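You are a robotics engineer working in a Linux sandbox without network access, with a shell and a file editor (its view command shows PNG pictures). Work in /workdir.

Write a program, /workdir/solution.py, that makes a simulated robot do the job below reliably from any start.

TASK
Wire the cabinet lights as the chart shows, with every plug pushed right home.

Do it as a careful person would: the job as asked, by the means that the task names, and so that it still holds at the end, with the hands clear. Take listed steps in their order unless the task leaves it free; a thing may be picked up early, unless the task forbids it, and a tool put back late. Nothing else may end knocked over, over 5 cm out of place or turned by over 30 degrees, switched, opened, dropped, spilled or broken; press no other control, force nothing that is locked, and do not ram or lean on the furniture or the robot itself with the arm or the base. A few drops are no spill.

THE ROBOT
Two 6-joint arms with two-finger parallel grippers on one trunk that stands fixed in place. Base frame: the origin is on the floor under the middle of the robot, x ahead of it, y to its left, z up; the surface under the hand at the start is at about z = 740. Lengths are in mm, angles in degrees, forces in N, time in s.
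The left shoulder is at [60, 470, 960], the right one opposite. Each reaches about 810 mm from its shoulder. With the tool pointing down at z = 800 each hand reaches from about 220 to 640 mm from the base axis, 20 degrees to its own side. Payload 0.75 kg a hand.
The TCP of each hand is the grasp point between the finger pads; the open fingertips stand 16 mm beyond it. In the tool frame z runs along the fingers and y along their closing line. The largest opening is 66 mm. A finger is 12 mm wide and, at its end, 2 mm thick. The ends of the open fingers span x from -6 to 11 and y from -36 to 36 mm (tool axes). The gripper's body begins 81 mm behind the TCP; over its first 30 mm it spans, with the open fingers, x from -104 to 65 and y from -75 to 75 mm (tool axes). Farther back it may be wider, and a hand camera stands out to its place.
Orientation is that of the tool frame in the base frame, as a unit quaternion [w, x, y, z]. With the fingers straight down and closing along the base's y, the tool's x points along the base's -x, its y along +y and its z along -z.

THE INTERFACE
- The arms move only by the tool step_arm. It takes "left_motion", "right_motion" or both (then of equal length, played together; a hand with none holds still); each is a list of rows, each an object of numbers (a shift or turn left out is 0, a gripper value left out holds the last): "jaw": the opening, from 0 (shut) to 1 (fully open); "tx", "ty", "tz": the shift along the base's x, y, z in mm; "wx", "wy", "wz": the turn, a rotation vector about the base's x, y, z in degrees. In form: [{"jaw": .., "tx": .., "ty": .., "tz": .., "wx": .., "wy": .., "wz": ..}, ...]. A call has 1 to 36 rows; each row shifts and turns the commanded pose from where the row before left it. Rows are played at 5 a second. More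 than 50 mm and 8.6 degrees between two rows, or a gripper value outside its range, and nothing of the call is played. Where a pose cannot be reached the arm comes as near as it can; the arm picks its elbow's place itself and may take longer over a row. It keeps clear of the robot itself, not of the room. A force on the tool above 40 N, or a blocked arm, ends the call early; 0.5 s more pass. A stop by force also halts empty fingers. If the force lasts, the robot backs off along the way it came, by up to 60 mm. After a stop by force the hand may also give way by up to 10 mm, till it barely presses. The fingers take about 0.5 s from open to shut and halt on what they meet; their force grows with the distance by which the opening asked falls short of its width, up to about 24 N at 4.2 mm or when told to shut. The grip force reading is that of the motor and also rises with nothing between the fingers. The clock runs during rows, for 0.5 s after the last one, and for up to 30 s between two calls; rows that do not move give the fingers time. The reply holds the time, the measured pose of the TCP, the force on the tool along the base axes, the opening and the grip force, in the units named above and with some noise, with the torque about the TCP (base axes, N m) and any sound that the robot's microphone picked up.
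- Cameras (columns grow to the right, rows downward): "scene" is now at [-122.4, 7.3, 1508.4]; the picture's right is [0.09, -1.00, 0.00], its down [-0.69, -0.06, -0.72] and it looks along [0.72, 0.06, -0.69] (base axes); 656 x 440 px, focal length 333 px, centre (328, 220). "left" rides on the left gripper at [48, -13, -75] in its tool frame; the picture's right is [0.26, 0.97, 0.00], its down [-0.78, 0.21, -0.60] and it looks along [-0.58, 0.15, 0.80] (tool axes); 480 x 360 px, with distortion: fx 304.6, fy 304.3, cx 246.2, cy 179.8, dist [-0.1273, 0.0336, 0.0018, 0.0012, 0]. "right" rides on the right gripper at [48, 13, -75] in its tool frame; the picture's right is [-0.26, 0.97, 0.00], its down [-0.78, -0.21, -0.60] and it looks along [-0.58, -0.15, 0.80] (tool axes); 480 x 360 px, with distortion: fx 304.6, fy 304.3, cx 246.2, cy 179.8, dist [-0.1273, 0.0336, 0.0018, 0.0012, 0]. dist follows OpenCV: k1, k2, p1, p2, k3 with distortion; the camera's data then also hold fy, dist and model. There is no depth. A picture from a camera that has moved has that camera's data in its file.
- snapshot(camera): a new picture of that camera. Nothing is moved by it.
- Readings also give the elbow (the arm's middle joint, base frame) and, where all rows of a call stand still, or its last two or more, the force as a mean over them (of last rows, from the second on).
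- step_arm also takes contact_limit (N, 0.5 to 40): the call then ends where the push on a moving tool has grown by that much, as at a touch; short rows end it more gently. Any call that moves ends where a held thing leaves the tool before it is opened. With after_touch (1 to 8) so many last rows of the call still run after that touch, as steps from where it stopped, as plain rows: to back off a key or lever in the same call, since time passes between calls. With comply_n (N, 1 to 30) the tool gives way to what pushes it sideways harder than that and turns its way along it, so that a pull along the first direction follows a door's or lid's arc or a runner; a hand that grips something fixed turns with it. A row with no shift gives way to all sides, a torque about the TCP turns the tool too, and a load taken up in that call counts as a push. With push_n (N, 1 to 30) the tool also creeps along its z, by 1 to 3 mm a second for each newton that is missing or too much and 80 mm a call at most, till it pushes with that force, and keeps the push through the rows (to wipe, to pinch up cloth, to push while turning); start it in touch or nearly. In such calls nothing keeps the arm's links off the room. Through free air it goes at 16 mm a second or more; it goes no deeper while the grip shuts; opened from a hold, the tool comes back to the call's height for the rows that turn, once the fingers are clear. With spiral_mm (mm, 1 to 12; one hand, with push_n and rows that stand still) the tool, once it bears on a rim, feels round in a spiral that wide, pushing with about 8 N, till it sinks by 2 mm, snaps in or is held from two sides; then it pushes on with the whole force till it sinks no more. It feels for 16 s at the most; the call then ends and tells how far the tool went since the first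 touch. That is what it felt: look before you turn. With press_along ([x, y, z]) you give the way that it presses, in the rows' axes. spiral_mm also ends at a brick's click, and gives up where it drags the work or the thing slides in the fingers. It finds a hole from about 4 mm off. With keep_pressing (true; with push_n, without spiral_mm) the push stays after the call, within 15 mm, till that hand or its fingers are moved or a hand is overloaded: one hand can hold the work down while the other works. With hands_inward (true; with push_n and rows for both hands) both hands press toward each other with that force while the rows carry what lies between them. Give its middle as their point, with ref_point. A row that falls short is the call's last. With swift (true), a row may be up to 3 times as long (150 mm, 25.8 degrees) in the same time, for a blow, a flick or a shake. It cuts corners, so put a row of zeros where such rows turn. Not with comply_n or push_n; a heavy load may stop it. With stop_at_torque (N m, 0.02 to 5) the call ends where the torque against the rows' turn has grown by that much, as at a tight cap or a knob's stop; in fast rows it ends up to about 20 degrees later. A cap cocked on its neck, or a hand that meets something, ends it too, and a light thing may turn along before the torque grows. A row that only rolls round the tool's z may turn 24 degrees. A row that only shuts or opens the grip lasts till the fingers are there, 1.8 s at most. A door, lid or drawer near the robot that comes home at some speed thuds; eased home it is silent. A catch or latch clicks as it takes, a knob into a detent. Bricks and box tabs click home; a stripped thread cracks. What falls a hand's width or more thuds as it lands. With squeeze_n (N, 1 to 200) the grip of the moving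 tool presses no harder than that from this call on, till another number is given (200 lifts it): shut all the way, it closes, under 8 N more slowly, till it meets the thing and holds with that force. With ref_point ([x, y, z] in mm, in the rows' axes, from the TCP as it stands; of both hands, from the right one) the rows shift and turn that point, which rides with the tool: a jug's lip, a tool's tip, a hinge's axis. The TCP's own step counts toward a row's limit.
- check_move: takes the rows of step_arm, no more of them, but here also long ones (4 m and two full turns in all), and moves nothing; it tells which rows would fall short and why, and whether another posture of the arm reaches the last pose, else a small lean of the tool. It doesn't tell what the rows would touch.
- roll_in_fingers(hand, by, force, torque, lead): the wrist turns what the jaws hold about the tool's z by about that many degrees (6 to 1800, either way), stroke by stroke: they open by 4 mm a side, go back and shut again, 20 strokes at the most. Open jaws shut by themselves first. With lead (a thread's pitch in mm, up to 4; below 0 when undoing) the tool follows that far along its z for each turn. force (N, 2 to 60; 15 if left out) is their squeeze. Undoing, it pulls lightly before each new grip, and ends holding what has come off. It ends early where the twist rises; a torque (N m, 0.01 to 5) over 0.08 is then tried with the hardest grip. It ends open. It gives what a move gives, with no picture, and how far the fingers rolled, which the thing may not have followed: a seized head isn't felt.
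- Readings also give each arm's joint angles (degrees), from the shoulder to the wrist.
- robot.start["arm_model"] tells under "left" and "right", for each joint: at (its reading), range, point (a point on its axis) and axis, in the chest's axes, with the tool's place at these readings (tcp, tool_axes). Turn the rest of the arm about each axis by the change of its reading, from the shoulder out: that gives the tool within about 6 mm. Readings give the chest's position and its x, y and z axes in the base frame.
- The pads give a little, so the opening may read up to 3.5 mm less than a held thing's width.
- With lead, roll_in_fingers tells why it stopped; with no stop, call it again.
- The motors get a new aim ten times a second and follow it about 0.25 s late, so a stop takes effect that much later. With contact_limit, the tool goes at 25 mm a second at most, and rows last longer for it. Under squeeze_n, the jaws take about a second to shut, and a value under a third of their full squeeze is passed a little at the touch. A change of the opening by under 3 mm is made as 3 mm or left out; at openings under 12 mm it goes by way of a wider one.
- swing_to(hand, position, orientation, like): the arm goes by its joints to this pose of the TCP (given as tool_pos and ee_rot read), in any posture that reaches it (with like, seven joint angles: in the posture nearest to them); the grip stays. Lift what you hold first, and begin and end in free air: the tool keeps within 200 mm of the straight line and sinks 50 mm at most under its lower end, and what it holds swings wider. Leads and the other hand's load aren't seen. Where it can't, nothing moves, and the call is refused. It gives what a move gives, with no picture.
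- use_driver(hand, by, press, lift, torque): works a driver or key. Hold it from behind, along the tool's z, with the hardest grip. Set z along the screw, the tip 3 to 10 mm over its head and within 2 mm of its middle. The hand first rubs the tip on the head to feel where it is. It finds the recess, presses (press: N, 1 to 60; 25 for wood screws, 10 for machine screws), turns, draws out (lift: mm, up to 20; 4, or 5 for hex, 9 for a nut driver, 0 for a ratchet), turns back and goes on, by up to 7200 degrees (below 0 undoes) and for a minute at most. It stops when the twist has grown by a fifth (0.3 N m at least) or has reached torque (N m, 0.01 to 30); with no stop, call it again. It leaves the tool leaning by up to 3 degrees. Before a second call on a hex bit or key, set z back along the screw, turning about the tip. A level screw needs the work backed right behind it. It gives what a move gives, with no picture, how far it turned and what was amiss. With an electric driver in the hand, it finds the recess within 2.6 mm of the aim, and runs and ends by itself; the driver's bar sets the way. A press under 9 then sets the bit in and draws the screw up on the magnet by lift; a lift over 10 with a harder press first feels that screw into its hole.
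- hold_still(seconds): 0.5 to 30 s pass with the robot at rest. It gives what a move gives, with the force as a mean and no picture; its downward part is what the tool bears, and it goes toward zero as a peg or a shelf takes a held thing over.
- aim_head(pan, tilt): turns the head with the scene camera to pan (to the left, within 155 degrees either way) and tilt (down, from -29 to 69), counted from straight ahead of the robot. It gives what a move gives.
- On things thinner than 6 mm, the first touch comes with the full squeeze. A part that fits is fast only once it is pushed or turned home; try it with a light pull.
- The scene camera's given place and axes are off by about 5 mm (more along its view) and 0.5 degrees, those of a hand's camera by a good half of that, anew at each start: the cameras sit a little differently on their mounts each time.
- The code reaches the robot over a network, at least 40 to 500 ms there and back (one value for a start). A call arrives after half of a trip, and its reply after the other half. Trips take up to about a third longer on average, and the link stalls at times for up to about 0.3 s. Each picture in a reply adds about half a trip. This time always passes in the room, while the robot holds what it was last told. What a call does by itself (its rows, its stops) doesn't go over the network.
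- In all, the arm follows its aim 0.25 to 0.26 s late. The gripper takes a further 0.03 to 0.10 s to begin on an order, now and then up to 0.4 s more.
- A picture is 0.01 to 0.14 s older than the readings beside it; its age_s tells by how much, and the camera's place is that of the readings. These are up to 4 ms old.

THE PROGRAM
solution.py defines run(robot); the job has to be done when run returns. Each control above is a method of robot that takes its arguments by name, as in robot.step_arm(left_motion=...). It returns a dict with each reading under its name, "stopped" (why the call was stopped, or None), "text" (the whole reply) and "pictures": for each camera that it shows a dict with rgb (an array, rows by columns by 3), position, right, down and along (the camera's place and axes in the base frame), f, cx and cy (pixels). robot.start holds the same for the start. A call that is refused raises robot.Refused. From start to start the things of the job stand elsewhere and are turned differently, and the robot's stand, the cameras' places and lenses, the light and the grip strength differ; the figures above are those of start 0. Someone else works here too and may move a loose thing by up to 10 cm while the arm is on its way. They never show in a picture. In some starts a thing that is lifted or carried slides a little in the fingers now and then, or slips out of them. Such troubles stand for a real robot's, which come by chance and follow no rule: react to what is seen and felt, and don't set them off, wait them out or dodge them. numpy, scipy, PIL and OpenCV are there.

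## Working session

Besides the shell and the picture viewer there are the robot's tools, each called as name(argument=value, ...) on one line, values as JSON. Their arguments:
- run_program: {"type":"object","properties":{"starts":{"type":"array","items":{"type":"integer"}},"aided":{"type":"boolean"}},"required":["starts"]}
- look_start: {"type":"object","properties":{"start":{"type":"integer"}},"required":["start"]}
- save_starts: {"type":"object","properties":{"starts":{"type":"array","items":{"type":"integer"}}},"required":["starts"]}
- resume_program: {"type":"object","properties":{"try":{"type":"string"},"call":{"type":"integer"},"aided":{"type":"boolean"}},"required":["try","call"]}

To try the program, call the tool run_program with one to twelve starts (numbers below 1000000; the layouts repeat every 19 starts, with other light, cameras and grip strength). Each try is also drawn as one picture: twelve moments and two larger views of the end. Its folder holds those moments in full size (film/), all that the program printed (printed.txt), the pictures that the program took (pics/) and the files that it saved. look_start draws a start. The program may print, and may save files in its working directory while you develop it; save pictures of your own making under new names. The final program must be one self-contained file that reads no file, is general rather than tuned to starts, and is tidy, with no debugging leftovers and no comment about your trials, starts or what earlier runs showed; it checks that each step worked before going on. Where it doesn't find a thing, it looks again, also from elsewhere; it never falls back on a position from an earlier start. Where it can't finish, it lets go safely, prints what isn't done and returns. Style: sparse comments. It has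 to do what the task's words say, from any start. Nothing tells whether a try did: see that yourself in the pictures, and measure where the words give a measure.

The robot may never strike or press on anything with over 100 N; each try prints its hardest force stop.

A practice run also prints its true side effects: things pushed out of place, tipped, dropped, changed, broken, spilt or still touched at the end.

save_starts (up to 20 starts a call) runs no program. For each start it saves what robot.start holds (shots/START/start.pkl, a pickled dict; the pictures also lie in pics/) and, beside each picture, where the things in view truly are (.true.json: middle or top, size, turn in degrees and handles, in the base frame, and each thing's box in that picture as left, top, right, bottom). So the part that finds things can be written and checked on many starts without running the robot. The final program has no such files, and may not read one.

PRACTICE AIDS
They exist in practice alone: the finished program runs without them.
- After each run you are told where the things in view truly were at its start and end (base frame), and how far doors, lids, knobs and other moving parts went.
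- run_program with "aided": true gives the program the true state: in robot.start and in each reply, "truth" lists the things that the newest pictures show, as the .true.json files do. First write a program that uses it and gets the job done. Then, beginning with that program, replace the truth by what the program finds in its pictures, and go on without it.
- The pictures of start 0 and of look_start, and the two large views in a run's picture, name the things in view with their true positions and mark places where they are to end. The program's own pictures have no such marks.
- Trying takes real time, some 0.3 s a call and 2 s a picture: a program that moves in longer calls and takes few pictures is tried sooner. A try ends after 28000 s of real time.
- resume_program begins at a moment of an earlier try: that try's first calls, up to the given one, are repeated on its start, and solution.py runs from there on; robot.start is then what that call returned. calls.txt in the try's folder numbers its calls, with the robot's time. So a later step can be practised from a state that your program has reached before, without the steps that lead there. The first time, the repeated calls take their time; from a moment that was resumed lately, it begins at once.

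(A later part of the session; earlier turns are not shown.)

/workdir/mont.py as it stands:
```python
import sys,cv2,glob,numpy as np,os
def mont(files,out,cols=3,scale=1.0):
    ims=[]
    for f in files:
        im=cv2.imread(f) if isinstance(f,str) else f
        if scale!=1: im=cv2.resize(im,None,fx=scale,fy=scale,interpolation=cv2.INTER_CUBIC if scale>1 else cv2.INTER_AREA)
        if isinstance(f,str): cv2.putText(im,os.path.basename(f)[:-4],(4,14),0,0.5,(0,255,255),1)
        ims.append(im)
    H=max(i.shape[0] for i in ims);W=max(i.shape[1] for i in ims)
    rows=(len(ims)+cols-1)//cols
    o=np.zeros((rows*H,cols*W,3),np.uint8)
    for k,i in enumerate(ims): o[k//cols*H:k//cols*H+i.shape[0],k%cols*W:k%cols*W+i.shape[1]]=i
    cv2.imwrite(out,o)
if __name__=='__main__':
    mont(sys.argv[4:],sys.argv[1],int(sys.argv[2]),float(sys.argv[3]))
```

```bash
cd /workdir; d=$(ls -d runs/* | tail -1); echo $d; cat $d/printed.txt; ls $d
```

```text
runs/004_start0
True [15.38 -4.89 -1.79  1.43  0.78  2.35]
plug [216.53 323.95   3.1 ] 0.5254021868175927 0.6178141598428999
plug [217.57 324.48   1.88] -0.07964443525272678 0.8331595806425895
at [ 1.05 -0.22  2.37  0.07 -0.3  -0.28] [-2.59  1.26 22.02]
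closed 12.1 24.2 [ 1.37 -1.11  2.66  0.34 -0.65 -0.72]
held [ 2.19  0.   14.55] [-0.32  0.68 -0.16  0.   -1.07 -0.11] 0.8413766663672219
high held [ 0.23 -0.08 -0.52 -0.    0.24 -0.1 ] 0.94 fix True [ 0.14  0.18 -0.02 -0.14  0.16 -0.22]
  tip [15.02  0.34 77.34] [ 0.86 -1.86 -0.36]
[('b', [-32.0, 258.0, 92.0], -90.0, 91), ('b', [182.0, 227.0, 6.0], 72.0, 90), ('b', [212.0, 183.0, 6.0], -90.0, 90), ('b', [212.0, 103.0, 6.0], -90.0, 90), ('w', [204.0, 38.0, 6.0], -90.0, 90), ('w', [204.0, -42.0, 6.0], -90.0, 90), ('w', [204.0, -107.0, 6.0], -90.0, 90), ('w', [204.0, -187.0, 6.0], -90.0, 90), ('w', [204.0, -252.0, 6.0], -90.0, 90), ('w', [204.0, -332.0, 6.0], -90.0, 90)]
near held [-0.06  0.07  0.23 -0.   -0.42  0.  ] 0.87 fix True [-0.41 -0.38 -0.17  0.17 -0.23 -0.08]
  tip [-8.6  -0.55 -0.44] [-0.06 -0.71  0.06]
False [-1.93  1.57 -0.36]
close held [-0.04 -0.03  0.04 -0.   -0.03  0.15] 0.94 fix True [-0.13  0.2  -0.29  0.    0.04 -0.04]
  tip [-2.02  1.59 -0.7 ] [-0.21  0.44  0.19]
False [-5.45 -0.64 -0.51]
push 2 [ 4.01  1.07 -0.36] [-0.1  -0.28  0.32] [-5.47  2.35  3.54] [0.11 0.07 0.03] None []
push 6 [ 4.39 -0.01 -0.86] [-0.31  0.47 -0.16] [-5.99  3.33  1.07] [-0.19 -0.12 -0.06] None []
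in6 held [ 0.07 -0.01 -0.15  0.    0.21  0.07] 0.82 fix True [-0.24  0.1   0.17  0.01  0.01 -0.01]
  tip [ 4.05  0.02 -0.73] [-0.29  0.69 -0.25]
push 18.0 [14.89  1.12 -2.34] [ 0.42  0.47 -0.41] [-13.1    1.74   3.63] [-0.25 -0.1  -0.04] None []
push 30.0 [23.32  1.22 -4.22] [0.58 0.82 0.3 ] [-22.33   4.6    8.56] [-0.16 -0.16 -0.05] None []
in30 held [-0.07  0.23  0.73 -0.   -2.55  0.08] 0.71 fix True [-0.42 -0.5  -0.16 -0.   -0.07  0.04]
  tip [23.1   0.92 -3.12] [ 0.6  -1.8   0.25]
push 33.0 [23.41  0.99 -3.38] [ 0.84 -1.56  0.15] [-25.17   4.52   8.35] [-0.16 -0.12 -0.07] None []
push 36.0 [23.76  1.09 -4.03] [ 0.83 -1.09  0.16] [-31.66   4.91  13.86] [-0.21  0.04 -0.03] None []
push 39.0 [24.41  1.52 -4.52] [ 0.95 -0.97  0.16] [-34.82   4.48  17.24] [-0.18  0.17 -0.03] None []
in39 held [ 0.46  0.12 -0.13 -0.   -1.5   0.03] 0.69 fix True [-0.07 -0.47 -0.12 -0.02  0.01  0.01]
  tip [23.82  1.13 -3.47] [ 0.94 -2.46  0.13]
relaxed [23.9   1.43 -3.45] [-16.43  -1.14  16.24]
[('b', [-23.0, 258.0, 13.0], -90.0, 91), ('b', [170.0, 229.0, 6.0], 63.0, 90), ('b', [212.0, 183.0, 6.0], -90.0, 90), ('b', [212.0, 103.0, 6.0], -90.0, 90), ('w', [204.0, 38.0, 6.0], -90.0, 90), ('w', [204.0, -42.0, 6.0], -90.0, 90), ('w', [204.0, -107.0, 6.0], -90.0, 90), ('w', [204.0, -187.0, 6.0], -90.0, 90), ('w', [204.0, -252.0, 6.0], -90.0, 90), ('w', [204.0, -332.0, 6.0], -90.0, 90)]
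True [14.86 -4.96 -1.74  1.57  0.02  2.49]
plug [214.28  31.04   5.09] -0.1941897868709397 0.8448561815659523
plug [214.75  31.21   5.08] -0.04534618374481036 0.8343301247504527
at [-1.13  1.6  -0.19  0.32  0.08 -0.04] [13.65 -9.57 -1.19]
closed 12.1 23.7 [-3.93  1.   -0.08  0.35  0.77 -0.26]
held [-3.93  0.   12.94] [ 2.05  0.32  0.06 -0.   -0.55 -0.23] 0.6973271632006665
high held [ 0.87 -0.23 -0.75 -0.   -1.32 -0.21] 0.66 fix True [ 0.29  0.27 -0.31 -0.07  0.09  0.04]
  tip [16.81 -2.1  80.99] [ 0.2  -2.89 -0.01]
[('b', [-23.0, 258.0, 13.0], -90.0, 91), ('b', [212.0, 103.0, 6.0], -90.0, 90), ('w', [-19.0, 66.0, 93.0], -90.0, 92), ('w', [183.0, -51.0, 9.0], 79.0, 88), ('w', [204.0, -107.0, 6.0], -90.0, 90), ('w', [204.0, -187.0, 6.0], -90.0, 90), ('w', [204.0, -252.0, 6.0], -90.0, 90), ('w', [204.0, -332.0, 6.0], -90.0, 90)]
near held [-0.38 -0.02  0.31  0.    2.04 -0.01] 0.74 fix True [-0.24  0.13 -0.38  0.11 -0.09 -0.26]
  tip [-7.73  1.61 -1.65] [0.16 2.21 0.16]
False [-1.52 -0.51  0.51]
close held [-0.15  0.18  0.05  0.   -0.6   0.33] 0.6 fix True [ 0.24 -0.2   0.38  0.05  0.02 -0.14]
  tip [-1.13 -0.75  1.15] [-0.2  -0.37 -0.46]
False [-4.05  1.15 -0.3 ]
push 2 [ 1.98 -1.56  0.65] [-0.47 -0.25 -0.03] [-5.43  5.04  3.58] [0.11 0.06 0.03] None []
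push 6 [ 4.37  0.12 -1.  ] [0.21 0.46 0.16] [-7.04  5.47  2.67] [-0.23 -0.06 -0.08] None []
in6 held [-0.06 -0.   -0.05 -0.    1.84 -0.12] 0.74 fix True [-0.46  0.13 -0.18 -0.04 -0.05 -0.07]
  tip [ 3.95  0.26 -1.96] [0.15 2.24 0.22]
push 10.0 [ 5.42  0.4  -1.61] [ 0.29  0.32 -0.23] [-2.05 -3.35 -3.07] [0.2  0.31 0.19] None []
push 14.0 [ 9.99  0.28 -2.11] [ 0.62  0.33 -0.07] [-17.21  10.37   4.92] [-0.22  0.01  0.09] None []
in14 held [ 0.06  0.07 -0.02  0.    0.12 -0.08] 0.7 fix True [-0.17 -0.03  0.23 -0.22 -0.04  0.12]
  tip [ 9.76  0.38 -1.9 ] [0.38 0.4  0.13]
push 17.0 [10.51  0.48 -1.79] [0.48 0.54 0.26] [-21.21  12.89   9.07] [-0.15 -0.07  0.13] None []
push 20.0 [10.71  0.2  -2.06] [0.73 0.88 0.18] [-25.    15.55  10.88] [-0.16 -0.06  0.13] None []
push 23.0 [11.06 -0.01 -2.53] [ 0.76  1.   -0.05] [-28.27  16.43  13.19] [-0.12  0.    0.1 ] None []
in23 held [ 0.32  0.01 -0.49 -0.   -0.83 -0.16] 0.65 fix True [-0.43 -0.14 -0.07 -0.05  0.02  0.03]
  tip [10.22 -0.07 -1.81] [0.67 0.19 0.13]
relaxed [10.19 -0.04 -1.86] [-14.79   2.26  13.18]
[('b', [-23.0, 258.0, 13.0], -90.0, 91), ('b', [212.0, 103.0, 6.0], -90.0, 90), ('w', [-26.0, 68.0, 14.0], -89.0, 89), ('w', [133.0, -58.0, 6.0], -78.0, 90), ('w', [204.0, -107.0, 6.0], -90.0, 90), ('w', [204.0, -187.0, 6.0], -90.0, 90), ('w', [204.0, -252.0, 6.0], -90.0, 90), ('w', [204.0, -332.0, 6.0], -90.0, 90)]
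a_close.png
a_held0.png
a_high.png
a_in30.png
a_in39.png
a_in6.png
a_lie40.png
a_lie8.png
a_near.png
b_close.png
b_held0.png
b_high.png
b_in14.png
b_in23.png
b_in6.png
b_lie40.png
b_lie8.png
b_near.png
calls.txt
film
film.png
log.pkl
pics
printed.txt
solution.py
```

```bash
cd /workdir; python3 -c "
import cv2,glob
from mont import mont
P='runs/004_start0/'
c=[cv2.imread(P+f+'.png')[40:520,270:650] for f in 'a_lie8 a_held0 a_close a_in6 a_in39 b_lie8 b_held0 b_close b_in6 b_in23'.split()]
mont(c,'v/a.png',5,1)
c=[cv2.imread(f)[170:370,170:430] for f in sorted(glob.glob(P+'pics/*scene.png'))[1:]]
mont(c,'v/b.png',2,3)
"; ls runs/004_start0/film
```

```text
00_0s.png
01_18s.png
02_30s.png
03_42s.png
04_53s.png
05_72s.png
06_79s.png
07_97s.png
08_109s.png
09_123s.png
10_139s.png
11_154s.png
```

View /workdir/v/a.png

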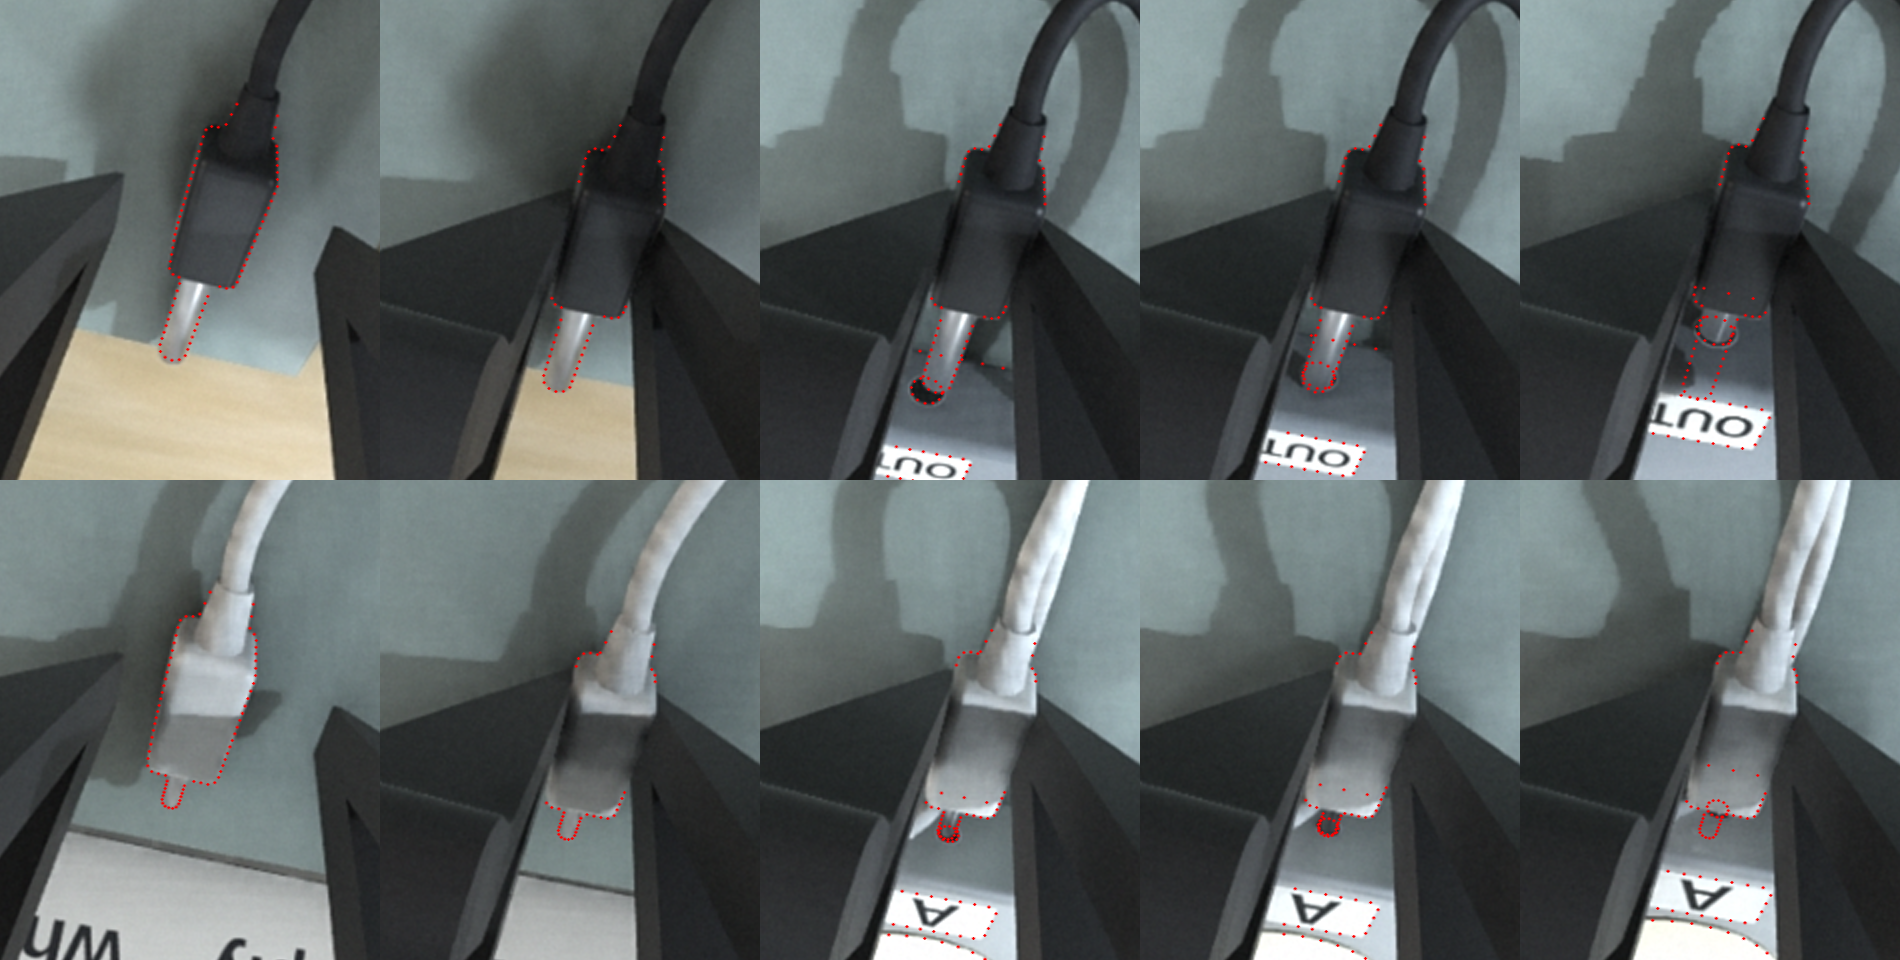

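View /workdir/runs/004_start0/film.png

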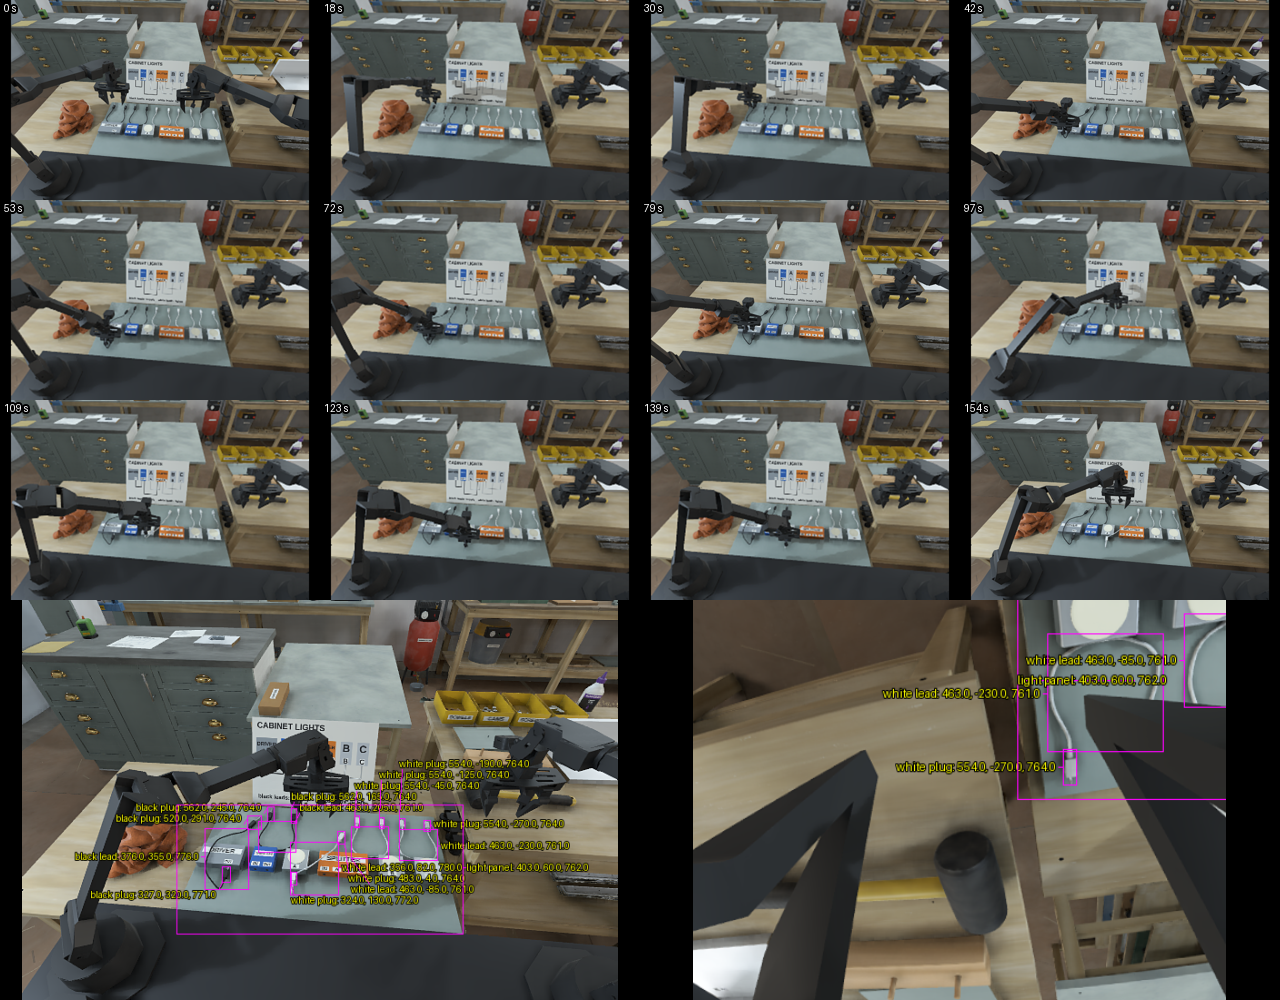

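```bash
cd /workdir; ls; cat build.sh; cat src/a_geometry.py src/b_vision.py
```

```text
an1.py
build.sh
core.py
dev.py
exp1.py
exp2.py
finger.pkl
fit2.py
fitfinger.py
fitmodel.py
logwrap.py
mont.py
pics
runs
shots
solution.py
src
start0
t1.py
v
#!/bin/bash
# usage: build.sh extra files
cd /workdir; cat src/a_geometry.py src/b_vision.py src/c_arm.py $(ls src/d_*.py 2>/dev/null) > core.py; cat core.py "$@" > solution.py
"""Wire the cabinet lights: carry each plug over the boxes and push it home in its socket.

All planning is done in the panel frame: x points into the sockets from the boxes' front faces,
y runs along the row of boxes to the left, z is up from the panel. Lengths in mm, angles in degrees.
"""
from collections import namedtuple

import cv2
import numpy as np
from scipy.spatial.transform import Rotation

# name: middle, width, colour
BOXES = {
    "driver": (280, 130, (135, 150, 170)),
    "switch": (155, 70, (30, 80, 190)),
    "lamp A": (60, 70, (170, 175, 185)),
    "splitter": (-75, 140, (215, 120, 45)),
    "lamp B": (-210, 70, (170, 175, 185)),
    "lamp C": (-310, 70, (170, 175, 185)),
}
SOCKETS = {
    "driver OUT": 250, "switch IN": 172, "switch OUT": 138, "splitter IN": -24,
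    "lamp A": 60, "splitter A": -58, "splitter B": -92, "lamp B": -210, "splitter C": -126, "lamp C": -310,
}
CHART = [
    ("black", "driver OUT", "switch IN"),
    ("black", "switch OUT", "splitter IN"),
    ("white", "lamp A", "splitter A"),
    ("white", "splitter B", "lamp B"),
    ("white", "splitter C", "lamp C"),
]
SOCKET_KIND = {name: kind for kind, *names in CHART for name in names}
BOX_DEPTH, BOX_HEIGHT, SOCKET_Z = 71.7, 24.6, 12.0
PANEL_Z = 758.0
PINS = {"black": (3.175, 30.0), "white": (1.75, 14.0)}
BODY_LENGTH, BODY_WIDTH, BOOT_LENGTH = 26.0, 13.0, 10.0
X, Y, Z = np.eye(3)


class Trouble(Exception):
    """A step that could not be done."""


def unit(v):
    return v / np.maximum(np.linalg.norm(v, axis=-1, keepdims=True), 1e-9)


def turn(vector):
    return Rotation.from_rotvec(vector, degrees=True).as_matrix()


def pose(position=(0, 0, 0), rotation=np.eye(3)):
    matrix = np.eye(4)
    matrix[:3, :3], matrix[:3, 3] = rotation, position
    return matrix


def inverse(matrix):
    return pose(-matrix[:3, :3].T @ matrix[:3, 3], matrix[:3, :3].T)


def carry(matrix, points):
    return np.asarray(points, float) @ matrix[:3, :3].T + matrix[:3, 3]


def nudged(matrix, step):
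    """The pose shifted by step[:3] and turned about its own origin by step[3:], both in the outer axes."""
    return pose(matrix[:3, 3] + step[:3], turn(step[3:]) @ matrix[:3, :3])


def offset(start, end):
    twist = Rotation.from_matrix(end[:3, :3] @ start[:3, :3].T).as_rotvec(degrees=True)
    return np.r_[end[:3, 3] - start[:3, 3], twist]


def hand_pose(position, pitch=0.0, yaw=0.0):
    """Fingers down, then leaning forward by pitch, then turned by yaw."""
    return pose(position, turn(yaw * Z) @ turn(-pitch * Y) @ np.diag([-1.0, 1.0, -1.0]))


def heading(matrix):
    return np.degrees(np.arctan2(matrix[1, 0], matrix[0, 0]))


class View:
    """A picture with its lens, the camera's pose and a mask of what the fingers hide."""

    def __init__(self, picture):
        self.rgb = picture["rgb"].astype(np.float32)
        self.focal = np.array([picture["f"], picture.get("fy", picture["f"])])
        self.centre = np.array([picture["cx"], picture["cy"]])
        self.dist = np.array(picture.get("dist", np.zeros(5)), float)
        axes = np.column_stack([picture["right"], picture["down"], picture["along"]])
        self.camera = pose(picture["position"], Rotation.from_matrix(axes).as_matrix())
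        self.clear = np.ones(self.rgb.shape[:2], np.float32)

    def pixels(self, points):
        """Pixels of points in the camera's frame; those far outside the lens's field are sent off the picture."""
        flat = points[..., :2] / np.maximum(points[..., 2:], 1e-3)
        x, y = flat[..., 0], flat[..., 1]
        r2 = np.minimum(x * x + y * y, 2.0)
        k1, k2, p1, p2, _ = self.dist
        gain = 1 + k1 * r2 + k2 * r2 * r2
        near = r2 < 2.0
        bent = np.stack([x * gain + near * (2 * p1 * x * y + p2 * (r2 + 2 * x * x)),
                         y * gain + near * (p1 * (r2 + 2 * y * y) + 2 * p2 * x * y)], -1)
        return np.clip(bent * self.focal + self.centre, -8000, 8000)

    def project(self, points):
        return self.pixels(carry(inverse(self.camera), points))

    def shows(self, pixels):
        return sample(self.clear, pixels) > 0.99

    def flatten(self, xs, ys, z):
        """The level plane at height z as a picture, rows along xs, with the mask of where it is seen."""
        grid = np.stack(np.meshgrid(xs, ys, [z], indexing="ij"), -1)[:, :, 0]
        pixels = self.project(grid)
        return sample(self.rgb, pixels), self.shows(pixels)


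def sample(image, pixels):
    count = pixels[..., 0].size
    flat = np.zeros((-(-count // 512) * 512 + 512, 2), np.float32)
    flat[:count] = pixels.reshape(-1, 2)
    values = cv2.remap(image, flat.reshape(-1, 512, 2), None, cv2.INTER_LINEAR)
    return values.reshape(len(flat), -1)[:count].reshape(pixels.shape[:-1] + image.shape[2:])


# Points on an object's edges. tint is the direction of the colour step going inward (zero: any step).
Edges = namedtuple("Edges", "point tangent inward tint weight")
BRIGHT, DARK, ANY = np.full(3, 0.577), np.full(3, -0.577), np.zeros(3)


def edges(points, tangents, inwards, tint, weight=1.0):
    points = np.asarray(points, float)
    spread = [np.broadcast_to(np.asarray(part, float), points.shape) for part in (tangents, inwards, tint)]
    return Edges(points, *spread, np.full(len(points), weight))


def joined(groups):
    return Edges(*[np.concatenate(parts) for parts in zip(*groups)])


def subset(outline, keep):
    return Edges(*[part[keep] for part in outline])


def line_edges(start, end, inward, tint, weight=1.0, spacing=3.0):
    start, end = np.array(start, float), np.array(end, float)
    length = np.linalg.norm(end - start)
    steps = np.linspace(2.0, length - 2.0, max(2, int(length / spacing)))[:, None] / length
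    return edges(start + steps * (end - start), unit(end - start), inward, tint, weight)


def ring_edges(middle, radius, first, second, count, tint, weight=1.0):
    angles = np.linspace(0, 2 * np.pi, count, endpoint=False)[:, None]
    outward = np.cos(angles) * first + np.sin(angles) * second
    return edges(middle + radius * outward, np.cross(np.cross(first, second), outward), -outward, tint, weight)


def edge_normals(view, outline, placed):
    """Pixels and inward normals of edge points, for an object at the pose `placed` in the camera's frame."""
    pixels = view.pixels(carry(placed, outline.point))
    along = unit(view.pixels(carry(placed, outline.point + 0.05 * outline.tangent)) - pixels)
    inward = view.pixels(carry(placed, outline.point + 0.05 * outline.inward)) - pixels
    normals = np.column_stack([-along[:, 1], along[:, 0]])
    return pixels, normals * np.sign((normals * inward).sum(1))[:, None]


def edge_steps(view, outline, pixels, normals, span):
    """The colour step at each offset along each normal."""
    offsets = np.arange(-span - 1, span + 1.01, 0.5)
    across = np.column_stack([-normals[:, 1], normals[:, 0]])[:, None]
    line = pixels[:, None] + offsets[None, :, None] * normals[:, None]
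    profile = sum(sample(view.rgb, line + side * across) for side in (-1, 0, 1)) / 3
    step = profile[:, 4:] - profile[:, :-4]
    steps = np.where(outline.tint.any(1)[:, None], (step * outline.tint[:, None]).sum(2), np.linalg.norm(step, axis=2))
    seen = view.shows(line)
    return offsets[2:-2], np.where(seen[:, 4:] & seen[:, :-4], steps, 0.0)


def find_edges(view, outline, pixels, normals, span):
    offsets, steps = edge_steps(view, outline, pixels, normals, span + 0.5)
    best = np.argmax(np.sqrt(np.maximum(steps, 0)) * (1 - 0.3 * (offsets / span) ** 2), axis=1)
    best = np.clip(best, 1, len(offsets) - 2)
    rows = np.arange(len(best))
    before, peak, after = (steps[rows, best + k] for k in (-1, 0, 1))
    bend = np.minimum(before - 2 * peak + after, -1e-6)
    found = offsets[best] + 0.5 * np.clip(0.5 * (before - after) / bend, -2, 2)
    return found, np.where((before > 0) & (after > 0), np.clip((peak - 6) / 20, 0, 1), 0.0)


def best_shift(view, outline, pixels, normals, reach):
    """The shift of the whole outline in the picture that meets the most edges."""
    offsets, steps = edge_steps(view, outline, pixels, normals, 1.5 * reach)
    steps = np.sqrt(np.clip(steps, 0, 80)) * outline.weight[:, None]
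    axis = np.arange(-reach, reach + 0.1)
    shifts = np.stack(np.meshgrid(axis, axis), -1).reshape(-1, 2)
    index = np.rint((normals @ shifts.T - offsets[0]) * 2).astype(int)
    score = np.take_along_axis(steps, np.clip(index, 0, len(offsets) - 1), 1).sum(0)
    return shifts[np.argmax(score * (1 - 0.1 * (shifts ** 2).sum(1) / reach ** 2))]


Fit = namedtuple("Fit", "values covariance support share")


def fit_outline(view, outline_at, place, prior, reach=0, start=None, spans=(4, 3, 2, 2)):
    """Fit the parameters of place(), an object's pose in the camera's frame, to the edges in the picture."""
    information = np.linalg.inv(prior)
    values = np.zeros(len(prior)) if start is None else np.array(start, float)
    for number, span in enumerate(spans):
        outline = outline_at(place(values))
        pixels, normals = edge_normals(view, outline, place(values))
        if reach and number == 0 and len(pixels):
            pixels = pixels + best_shift(view, outline, pixels, normals, reach)
        seen = view.shows(pixels + 2 * normals) & view.shows(pixels - 2 * normals)
        if seen.sum() < 6:
            return Fit(values, prior, 0.0, 0.0)
        outline, pixels, normals = subset(outline, seen), pixels[seen], normals[seen]
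        found, strength = find_edges(view, outline, pixels, normals, span)
        goal = (pixels * normals).sum(1) + found

        def misses(trial):
            return (view.pixels(carry(place(trial), outline.point)) * normals).sum(1) - goal

        for scale in (np.inf if reach and number == 0 else span, span / 2, span / 4):
            miss = misses(values)
            slope = np.column_stack([(misses(values + step) - miss) / 0.01 for step in 0.01 * np.eye(len(values))])
            weight = strength * outline.weight / (1 + (miss / scale) ** 2)
            total = information + slope.T @ (slope * weight[:, None])
            values = values - np.linalg.solve(total, slope.T @ (weight * miss) + information @ values)
    support = (strength * outline.weight)[np.abs(misses(values)) < 1.0].sum()
    return Fit(values, np.linalg.inv(total), support, support / outline.weight.sum())


def label_edges(near, far, middle, half):
    z, left, right = BOX_HEIGHT + 0.5, middle + half, middle - half
    return [line_edges((near, right, z), (near, left, z), X, BRIGHT),
            line_edges((far, right, z), (far, left, z), -X, BRIGHT),
            line_edges((near, right, z), (far, right, z), Y, BRIGHT),
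            line_edges((near, left, z), (far, left, z), -Y, BRIGHT)]


def panel_faces():
    """The printed and moulded edges of the boxes, each group with the direction from which it can be seen."""
    groups = []
    for name, (middle, width, _) in BOXES.items():
        left, right, back, top = middle + width / 2, middle - width / 2, BOX_DEPTH - 0.7, BOX_HEIGHT - 0.7
        if name.startswith("lamp"):
            groups.append((ring_edges(np.array([44.6, middle, 25.7]), 24.8, X, Y, 40, BRIGHT), Z))
        else:
            groups += [(side, Z) for side in label_edges(37.1, 55.5, middle, width / 2 - 7)]
        groups += [(line_edges((back, right, top), (back, left, top), -X, ANY, 0.4, 5), -X),
                   (line_edges((0, left - 0.7, top), (back, left - 0.7, top), -Y, ANY, 0.4, 5), -Y),
                   (line_edges((0, right + 0.7, top), (back, right + 0.7, top), Y, ANY, 0.4, 5), Y),
                   (line_edges((0.7, right, 0.7), (0.7, left, 0.7), Z, ANY, 0.25, 5), -X)]
    for name, y in SOCKETS.items():
        groups += [(side, Z) for side in label_edges(3.85, 17.2, y, 12.15)]
        groups.append((ring_edges(np.array([0, y, SOCKET_Z]), PINS[SOCKET_KIND[name]][0] + 0.27, Y, Z, 12, DARK), -X))
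    return joined([group for group, _ in groups]), np.concatenate([[face] * len(group.point) for group, face in groups])


PANEL_EDGES, PANEL_FACING = panel_faces()


def panel_outline(placed):
    to_camera = unit(inverse(placed)[:3, 3] - PANEL_EDGES.point)
    least = np.where(PANEL_FACING[:, 1] == 0, 0.3, 0.05)
    return subset(PANEL_EDGES, (to_camera * PANEL_FACING).sum(1) > least)


def row_template(xs, ys):
    """The tops of the boxes as seen from above."""
    x, y = np.meshgrid(xs, ys, indexing="ij")
    image = np.full(x.shape + (3,), (130, 150, 150), np.float32)
    row = (x > 0) & (x < BOX_DEPTH)
    image[row & (abs(y) < 345)] = (80, 85, 85)
    for name, (middle, width, colour) in BOXES.items():
        image[row & (abs(y - middle) < width / 2)] = colour
        if name.startswith("lamp"):
            image[np.hypot(x - 44.6, y - middle) < 24.8] = (235, 235, 220)
        else:
            image[(abs(x - 46.3) < 9.2) & (abs(y - middle) < width / 2 - 7)] = 200
    for middle in SOCKETS.values():
        image[(abs(x - 10.5) < 6.7) & (abs(y - middle) < 12.2)] = 200
    return image


def detail(image, seen):
    seen = seen.astype(np.float32)
    mean = cv2.GaussianBlur(image * seen[..., None], (0, 0), 5) / (cv2.GaussianBlur(seen, (0, 0), 5)[..., None] + 1e-6)
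    return (image - mean) * seen[..., None]


def match_row(view, reach, yaws):
    """Search the row of boxes near where the view's pose puts it; gives the camera's pose and the likeness."""
    xs, ys = np.arange(-20.0, 92, 2), np.arange(-380.0, 380, 2)
    template = row_template(xs, ys)
    template = detail(template, np.ones(template.shape[:2]))
    wide_x, wide_y = np.arange(-20.0 - reach, 92 + reach, 2), np.arange(-380.0 - reach, 380 + reach, 2)
    given, best = view.camera, (None, -1.0)
    for yaw in yaws:
        view.camera = pose(given[:3, 3], turn(yaw * Z) @ given[:3, :3])
        image, seen = view.flatten(wide_x, wide_y, BOX_HEIGHT)
        image = detail(image, seen)
        energy = cv2.matchTemplate((image ** 2).sum(2), np.ones(template.shape[:2], np.float32), cv2.TM_CCORR)
        likeness = cv2.matchTemplate(image, template, cv2.TM_CCORR) / np.sqrt((energy + 1e6) * (template ** 2).sum())
        i, j = np.unravel_index(likeness.argmax(), likeness.shape)
        if likeness[i, j] > best[1]:
            best = (pose((reach - 2 * i, reach - 2 * j, 0)) @ view.camera, likeness[i, j])
    view.camera = given
    return best


def finger_outline(opening):
    groups = []
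    for side in (1, -1):
        flip = np.array([1, side, 1])
        heel, toe = np.array([7.9, opening / 2, 16.2]) * flip, np.array([-1.8, opening / 2, 16.2]) * flip
        back = heel + 2.05 * side * Y
        groups += [line_edges(back, back + np.array([6.0, 13.1, -30]) * flip, -X, DARK),
                   line_edges(toe, toe + np.array([-12.5, 3.5, -35]) * flip, side * Y, DARK),
                   line_edges(heel, toe, side * Y, DARK, spacing=1.8)]
    return joined(groups)


FINGER_PARTS = [
    [(7.9, 0, 16.2), (7.9, 2.1, 16.2), (-1.8, 0, 16.2), (18, 24, -33), (18, 4.5, -33), (-28, 7.3, -57), (-28, 40, -57)],
    [(x, y, z) for x, z in ((19, -31), (12, -26), (24, -45), (-28, -57), (-10, -30)) for y in (12, 75)],
]


def fill_hull(view, mask, points, value):
    """Paint the outline of a convex solid, given by its corners in the camera's frame."""
    pairs = np.triu_indices(len(points), 1)
    steps = np.linspace(0, 1, 5)[:, None, None]
    dense = points[pairs[0]] * steps + points[pairs[1]] * (1 - steps)
    hull = cv2.convexHull(np.rint(view.pixels(dense.reshape(-1, 3)) * 8).astype(np.int32))
    cv2.fillConvexPoly(mask, hull, value, cv2.LINE_8, 3)


def hide_fingers(view, mount, opening):
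    for side in (1, -1):
        for part in FINGER_PARTS:
            corners = (np.array(part, float) + opening / 2 * Y) * [1, side, 1]
            fill_hull(view, view.clear, carry(inverse(mount), corners), 0.0)
    view.clear = cv2.erode(view.clear, np.ones((3, 3), np.uint8))


def plug_parts(kind):
    """Body, boot and pin as clouds of corners; x runs along the pin from the middle of the body."""
    radius, length = PINS[kind]
    front = BODY_LENGTH / 2

    def rings(*sections):
        angles = np.linspace(0, 2 * np.pi, 16, endpoint=False)
        return np.array([(x, r * np.cos(a), r * np.sin(a)) for x, r in sections for a in angles])

    signs = np.array([(a, b, c) for a in (1, -1) for b in (1, -1) for c in (1, -1)])
    core = np.array([front, BODY_WIDTH / 2, BODY_WIDTH / 2]) - 1.3
    rounding = 1.3 * unit(np.array([X, Y, Z, X + Y, Y + Z, X + Z]))
    body = (signs[:, None] * (core + rounding)).reshape(-1, 3)
    boot = rings((-front, 4.6), (-front - BOOT_LENGTH, 3.0))
    pin = rings((front, radius), (front + length - 0.4 * radius, radius), (front + length, 0.6 * radius))
    return body, boot, pin


PLUG_PARTS = {kind: plug_parts(kind) for kind in PINS}
PLUG_TINT = {"black": DARK, "white": unit(np.array([1.0, 0.2, 0.4]))}


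def plug_outline(kind, placed, pin_weight=0.5):
    """The plug's silhouette as seen from the camera."""
    parts = PLUG_PARTS[kind]
    flats = [(seen[:, :2] / seen[:, 2:] * 300).astype(np.float32) for seen in (carry(placed, part) for part in parts)]
    orders = [cv2.convexHull(flat, returnPoints=False)[:, 0] for flat in flats]
    groups = []
    for number, (part, flat, order) in enumerate(zip(parts, flats, orders)):
        loop = np.r_[order, order[0]]
        lengths = np.r_[0, np.cumsum(np.linalg.norm(np.diff(flat[loop], axis=0), axis=1))]
        marks = np.linspace(0, lengths[-1], (64, 20, 36)[number], endpoint=False)
        side = np.searchsorted(lengths, marks, "right") - 1
        share = ((marks - lengths[side]) / np.diff(lengths)[side])[:, None]
        first, second = loop[side], loop[side + 1]
        points = part[first] + share * (part[second] - part[first])
        spots = flat[first] + share * (flat[second] - flat[first])
        keep = np.ones(len(points), bool) if number != 1 else points[:, 0] > part[:, 0].min() + 1
        for other in set(range(3)) - {number}:
            hull = flats[other][orders[other]]
            keep &= [cv2.pointPolygonTest(hull, (float(u), float(v)), True) < -0.7 for u, v in spots]
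        tint, weight = (ANY, pin_weight) if number == 2 else (PLUG_TINT[kind], 1.0)
        tangents = unit(part[second] - part[first])
        groups.append(subset(edges(points, tangents, unit(part.mean(0) - points), tint, weight), keep))
    return joined(groups)


def hide_plug(view, kind, placed):
    mask = np.ones_like(view.clear)
    for part in PLUG_PARTS[kind]:
        corners = np.rint(view.pixels(carry(placed, part)) * 8).astype(np.int32)
        cv2.fillConvexPoly(mask, cv2.convexHull(corners), 0.0, cv2.LINE_8, 3)
    view.clear = view.clear * cv2.erode(mask, np.ones((3, 3), np.uint8))
```

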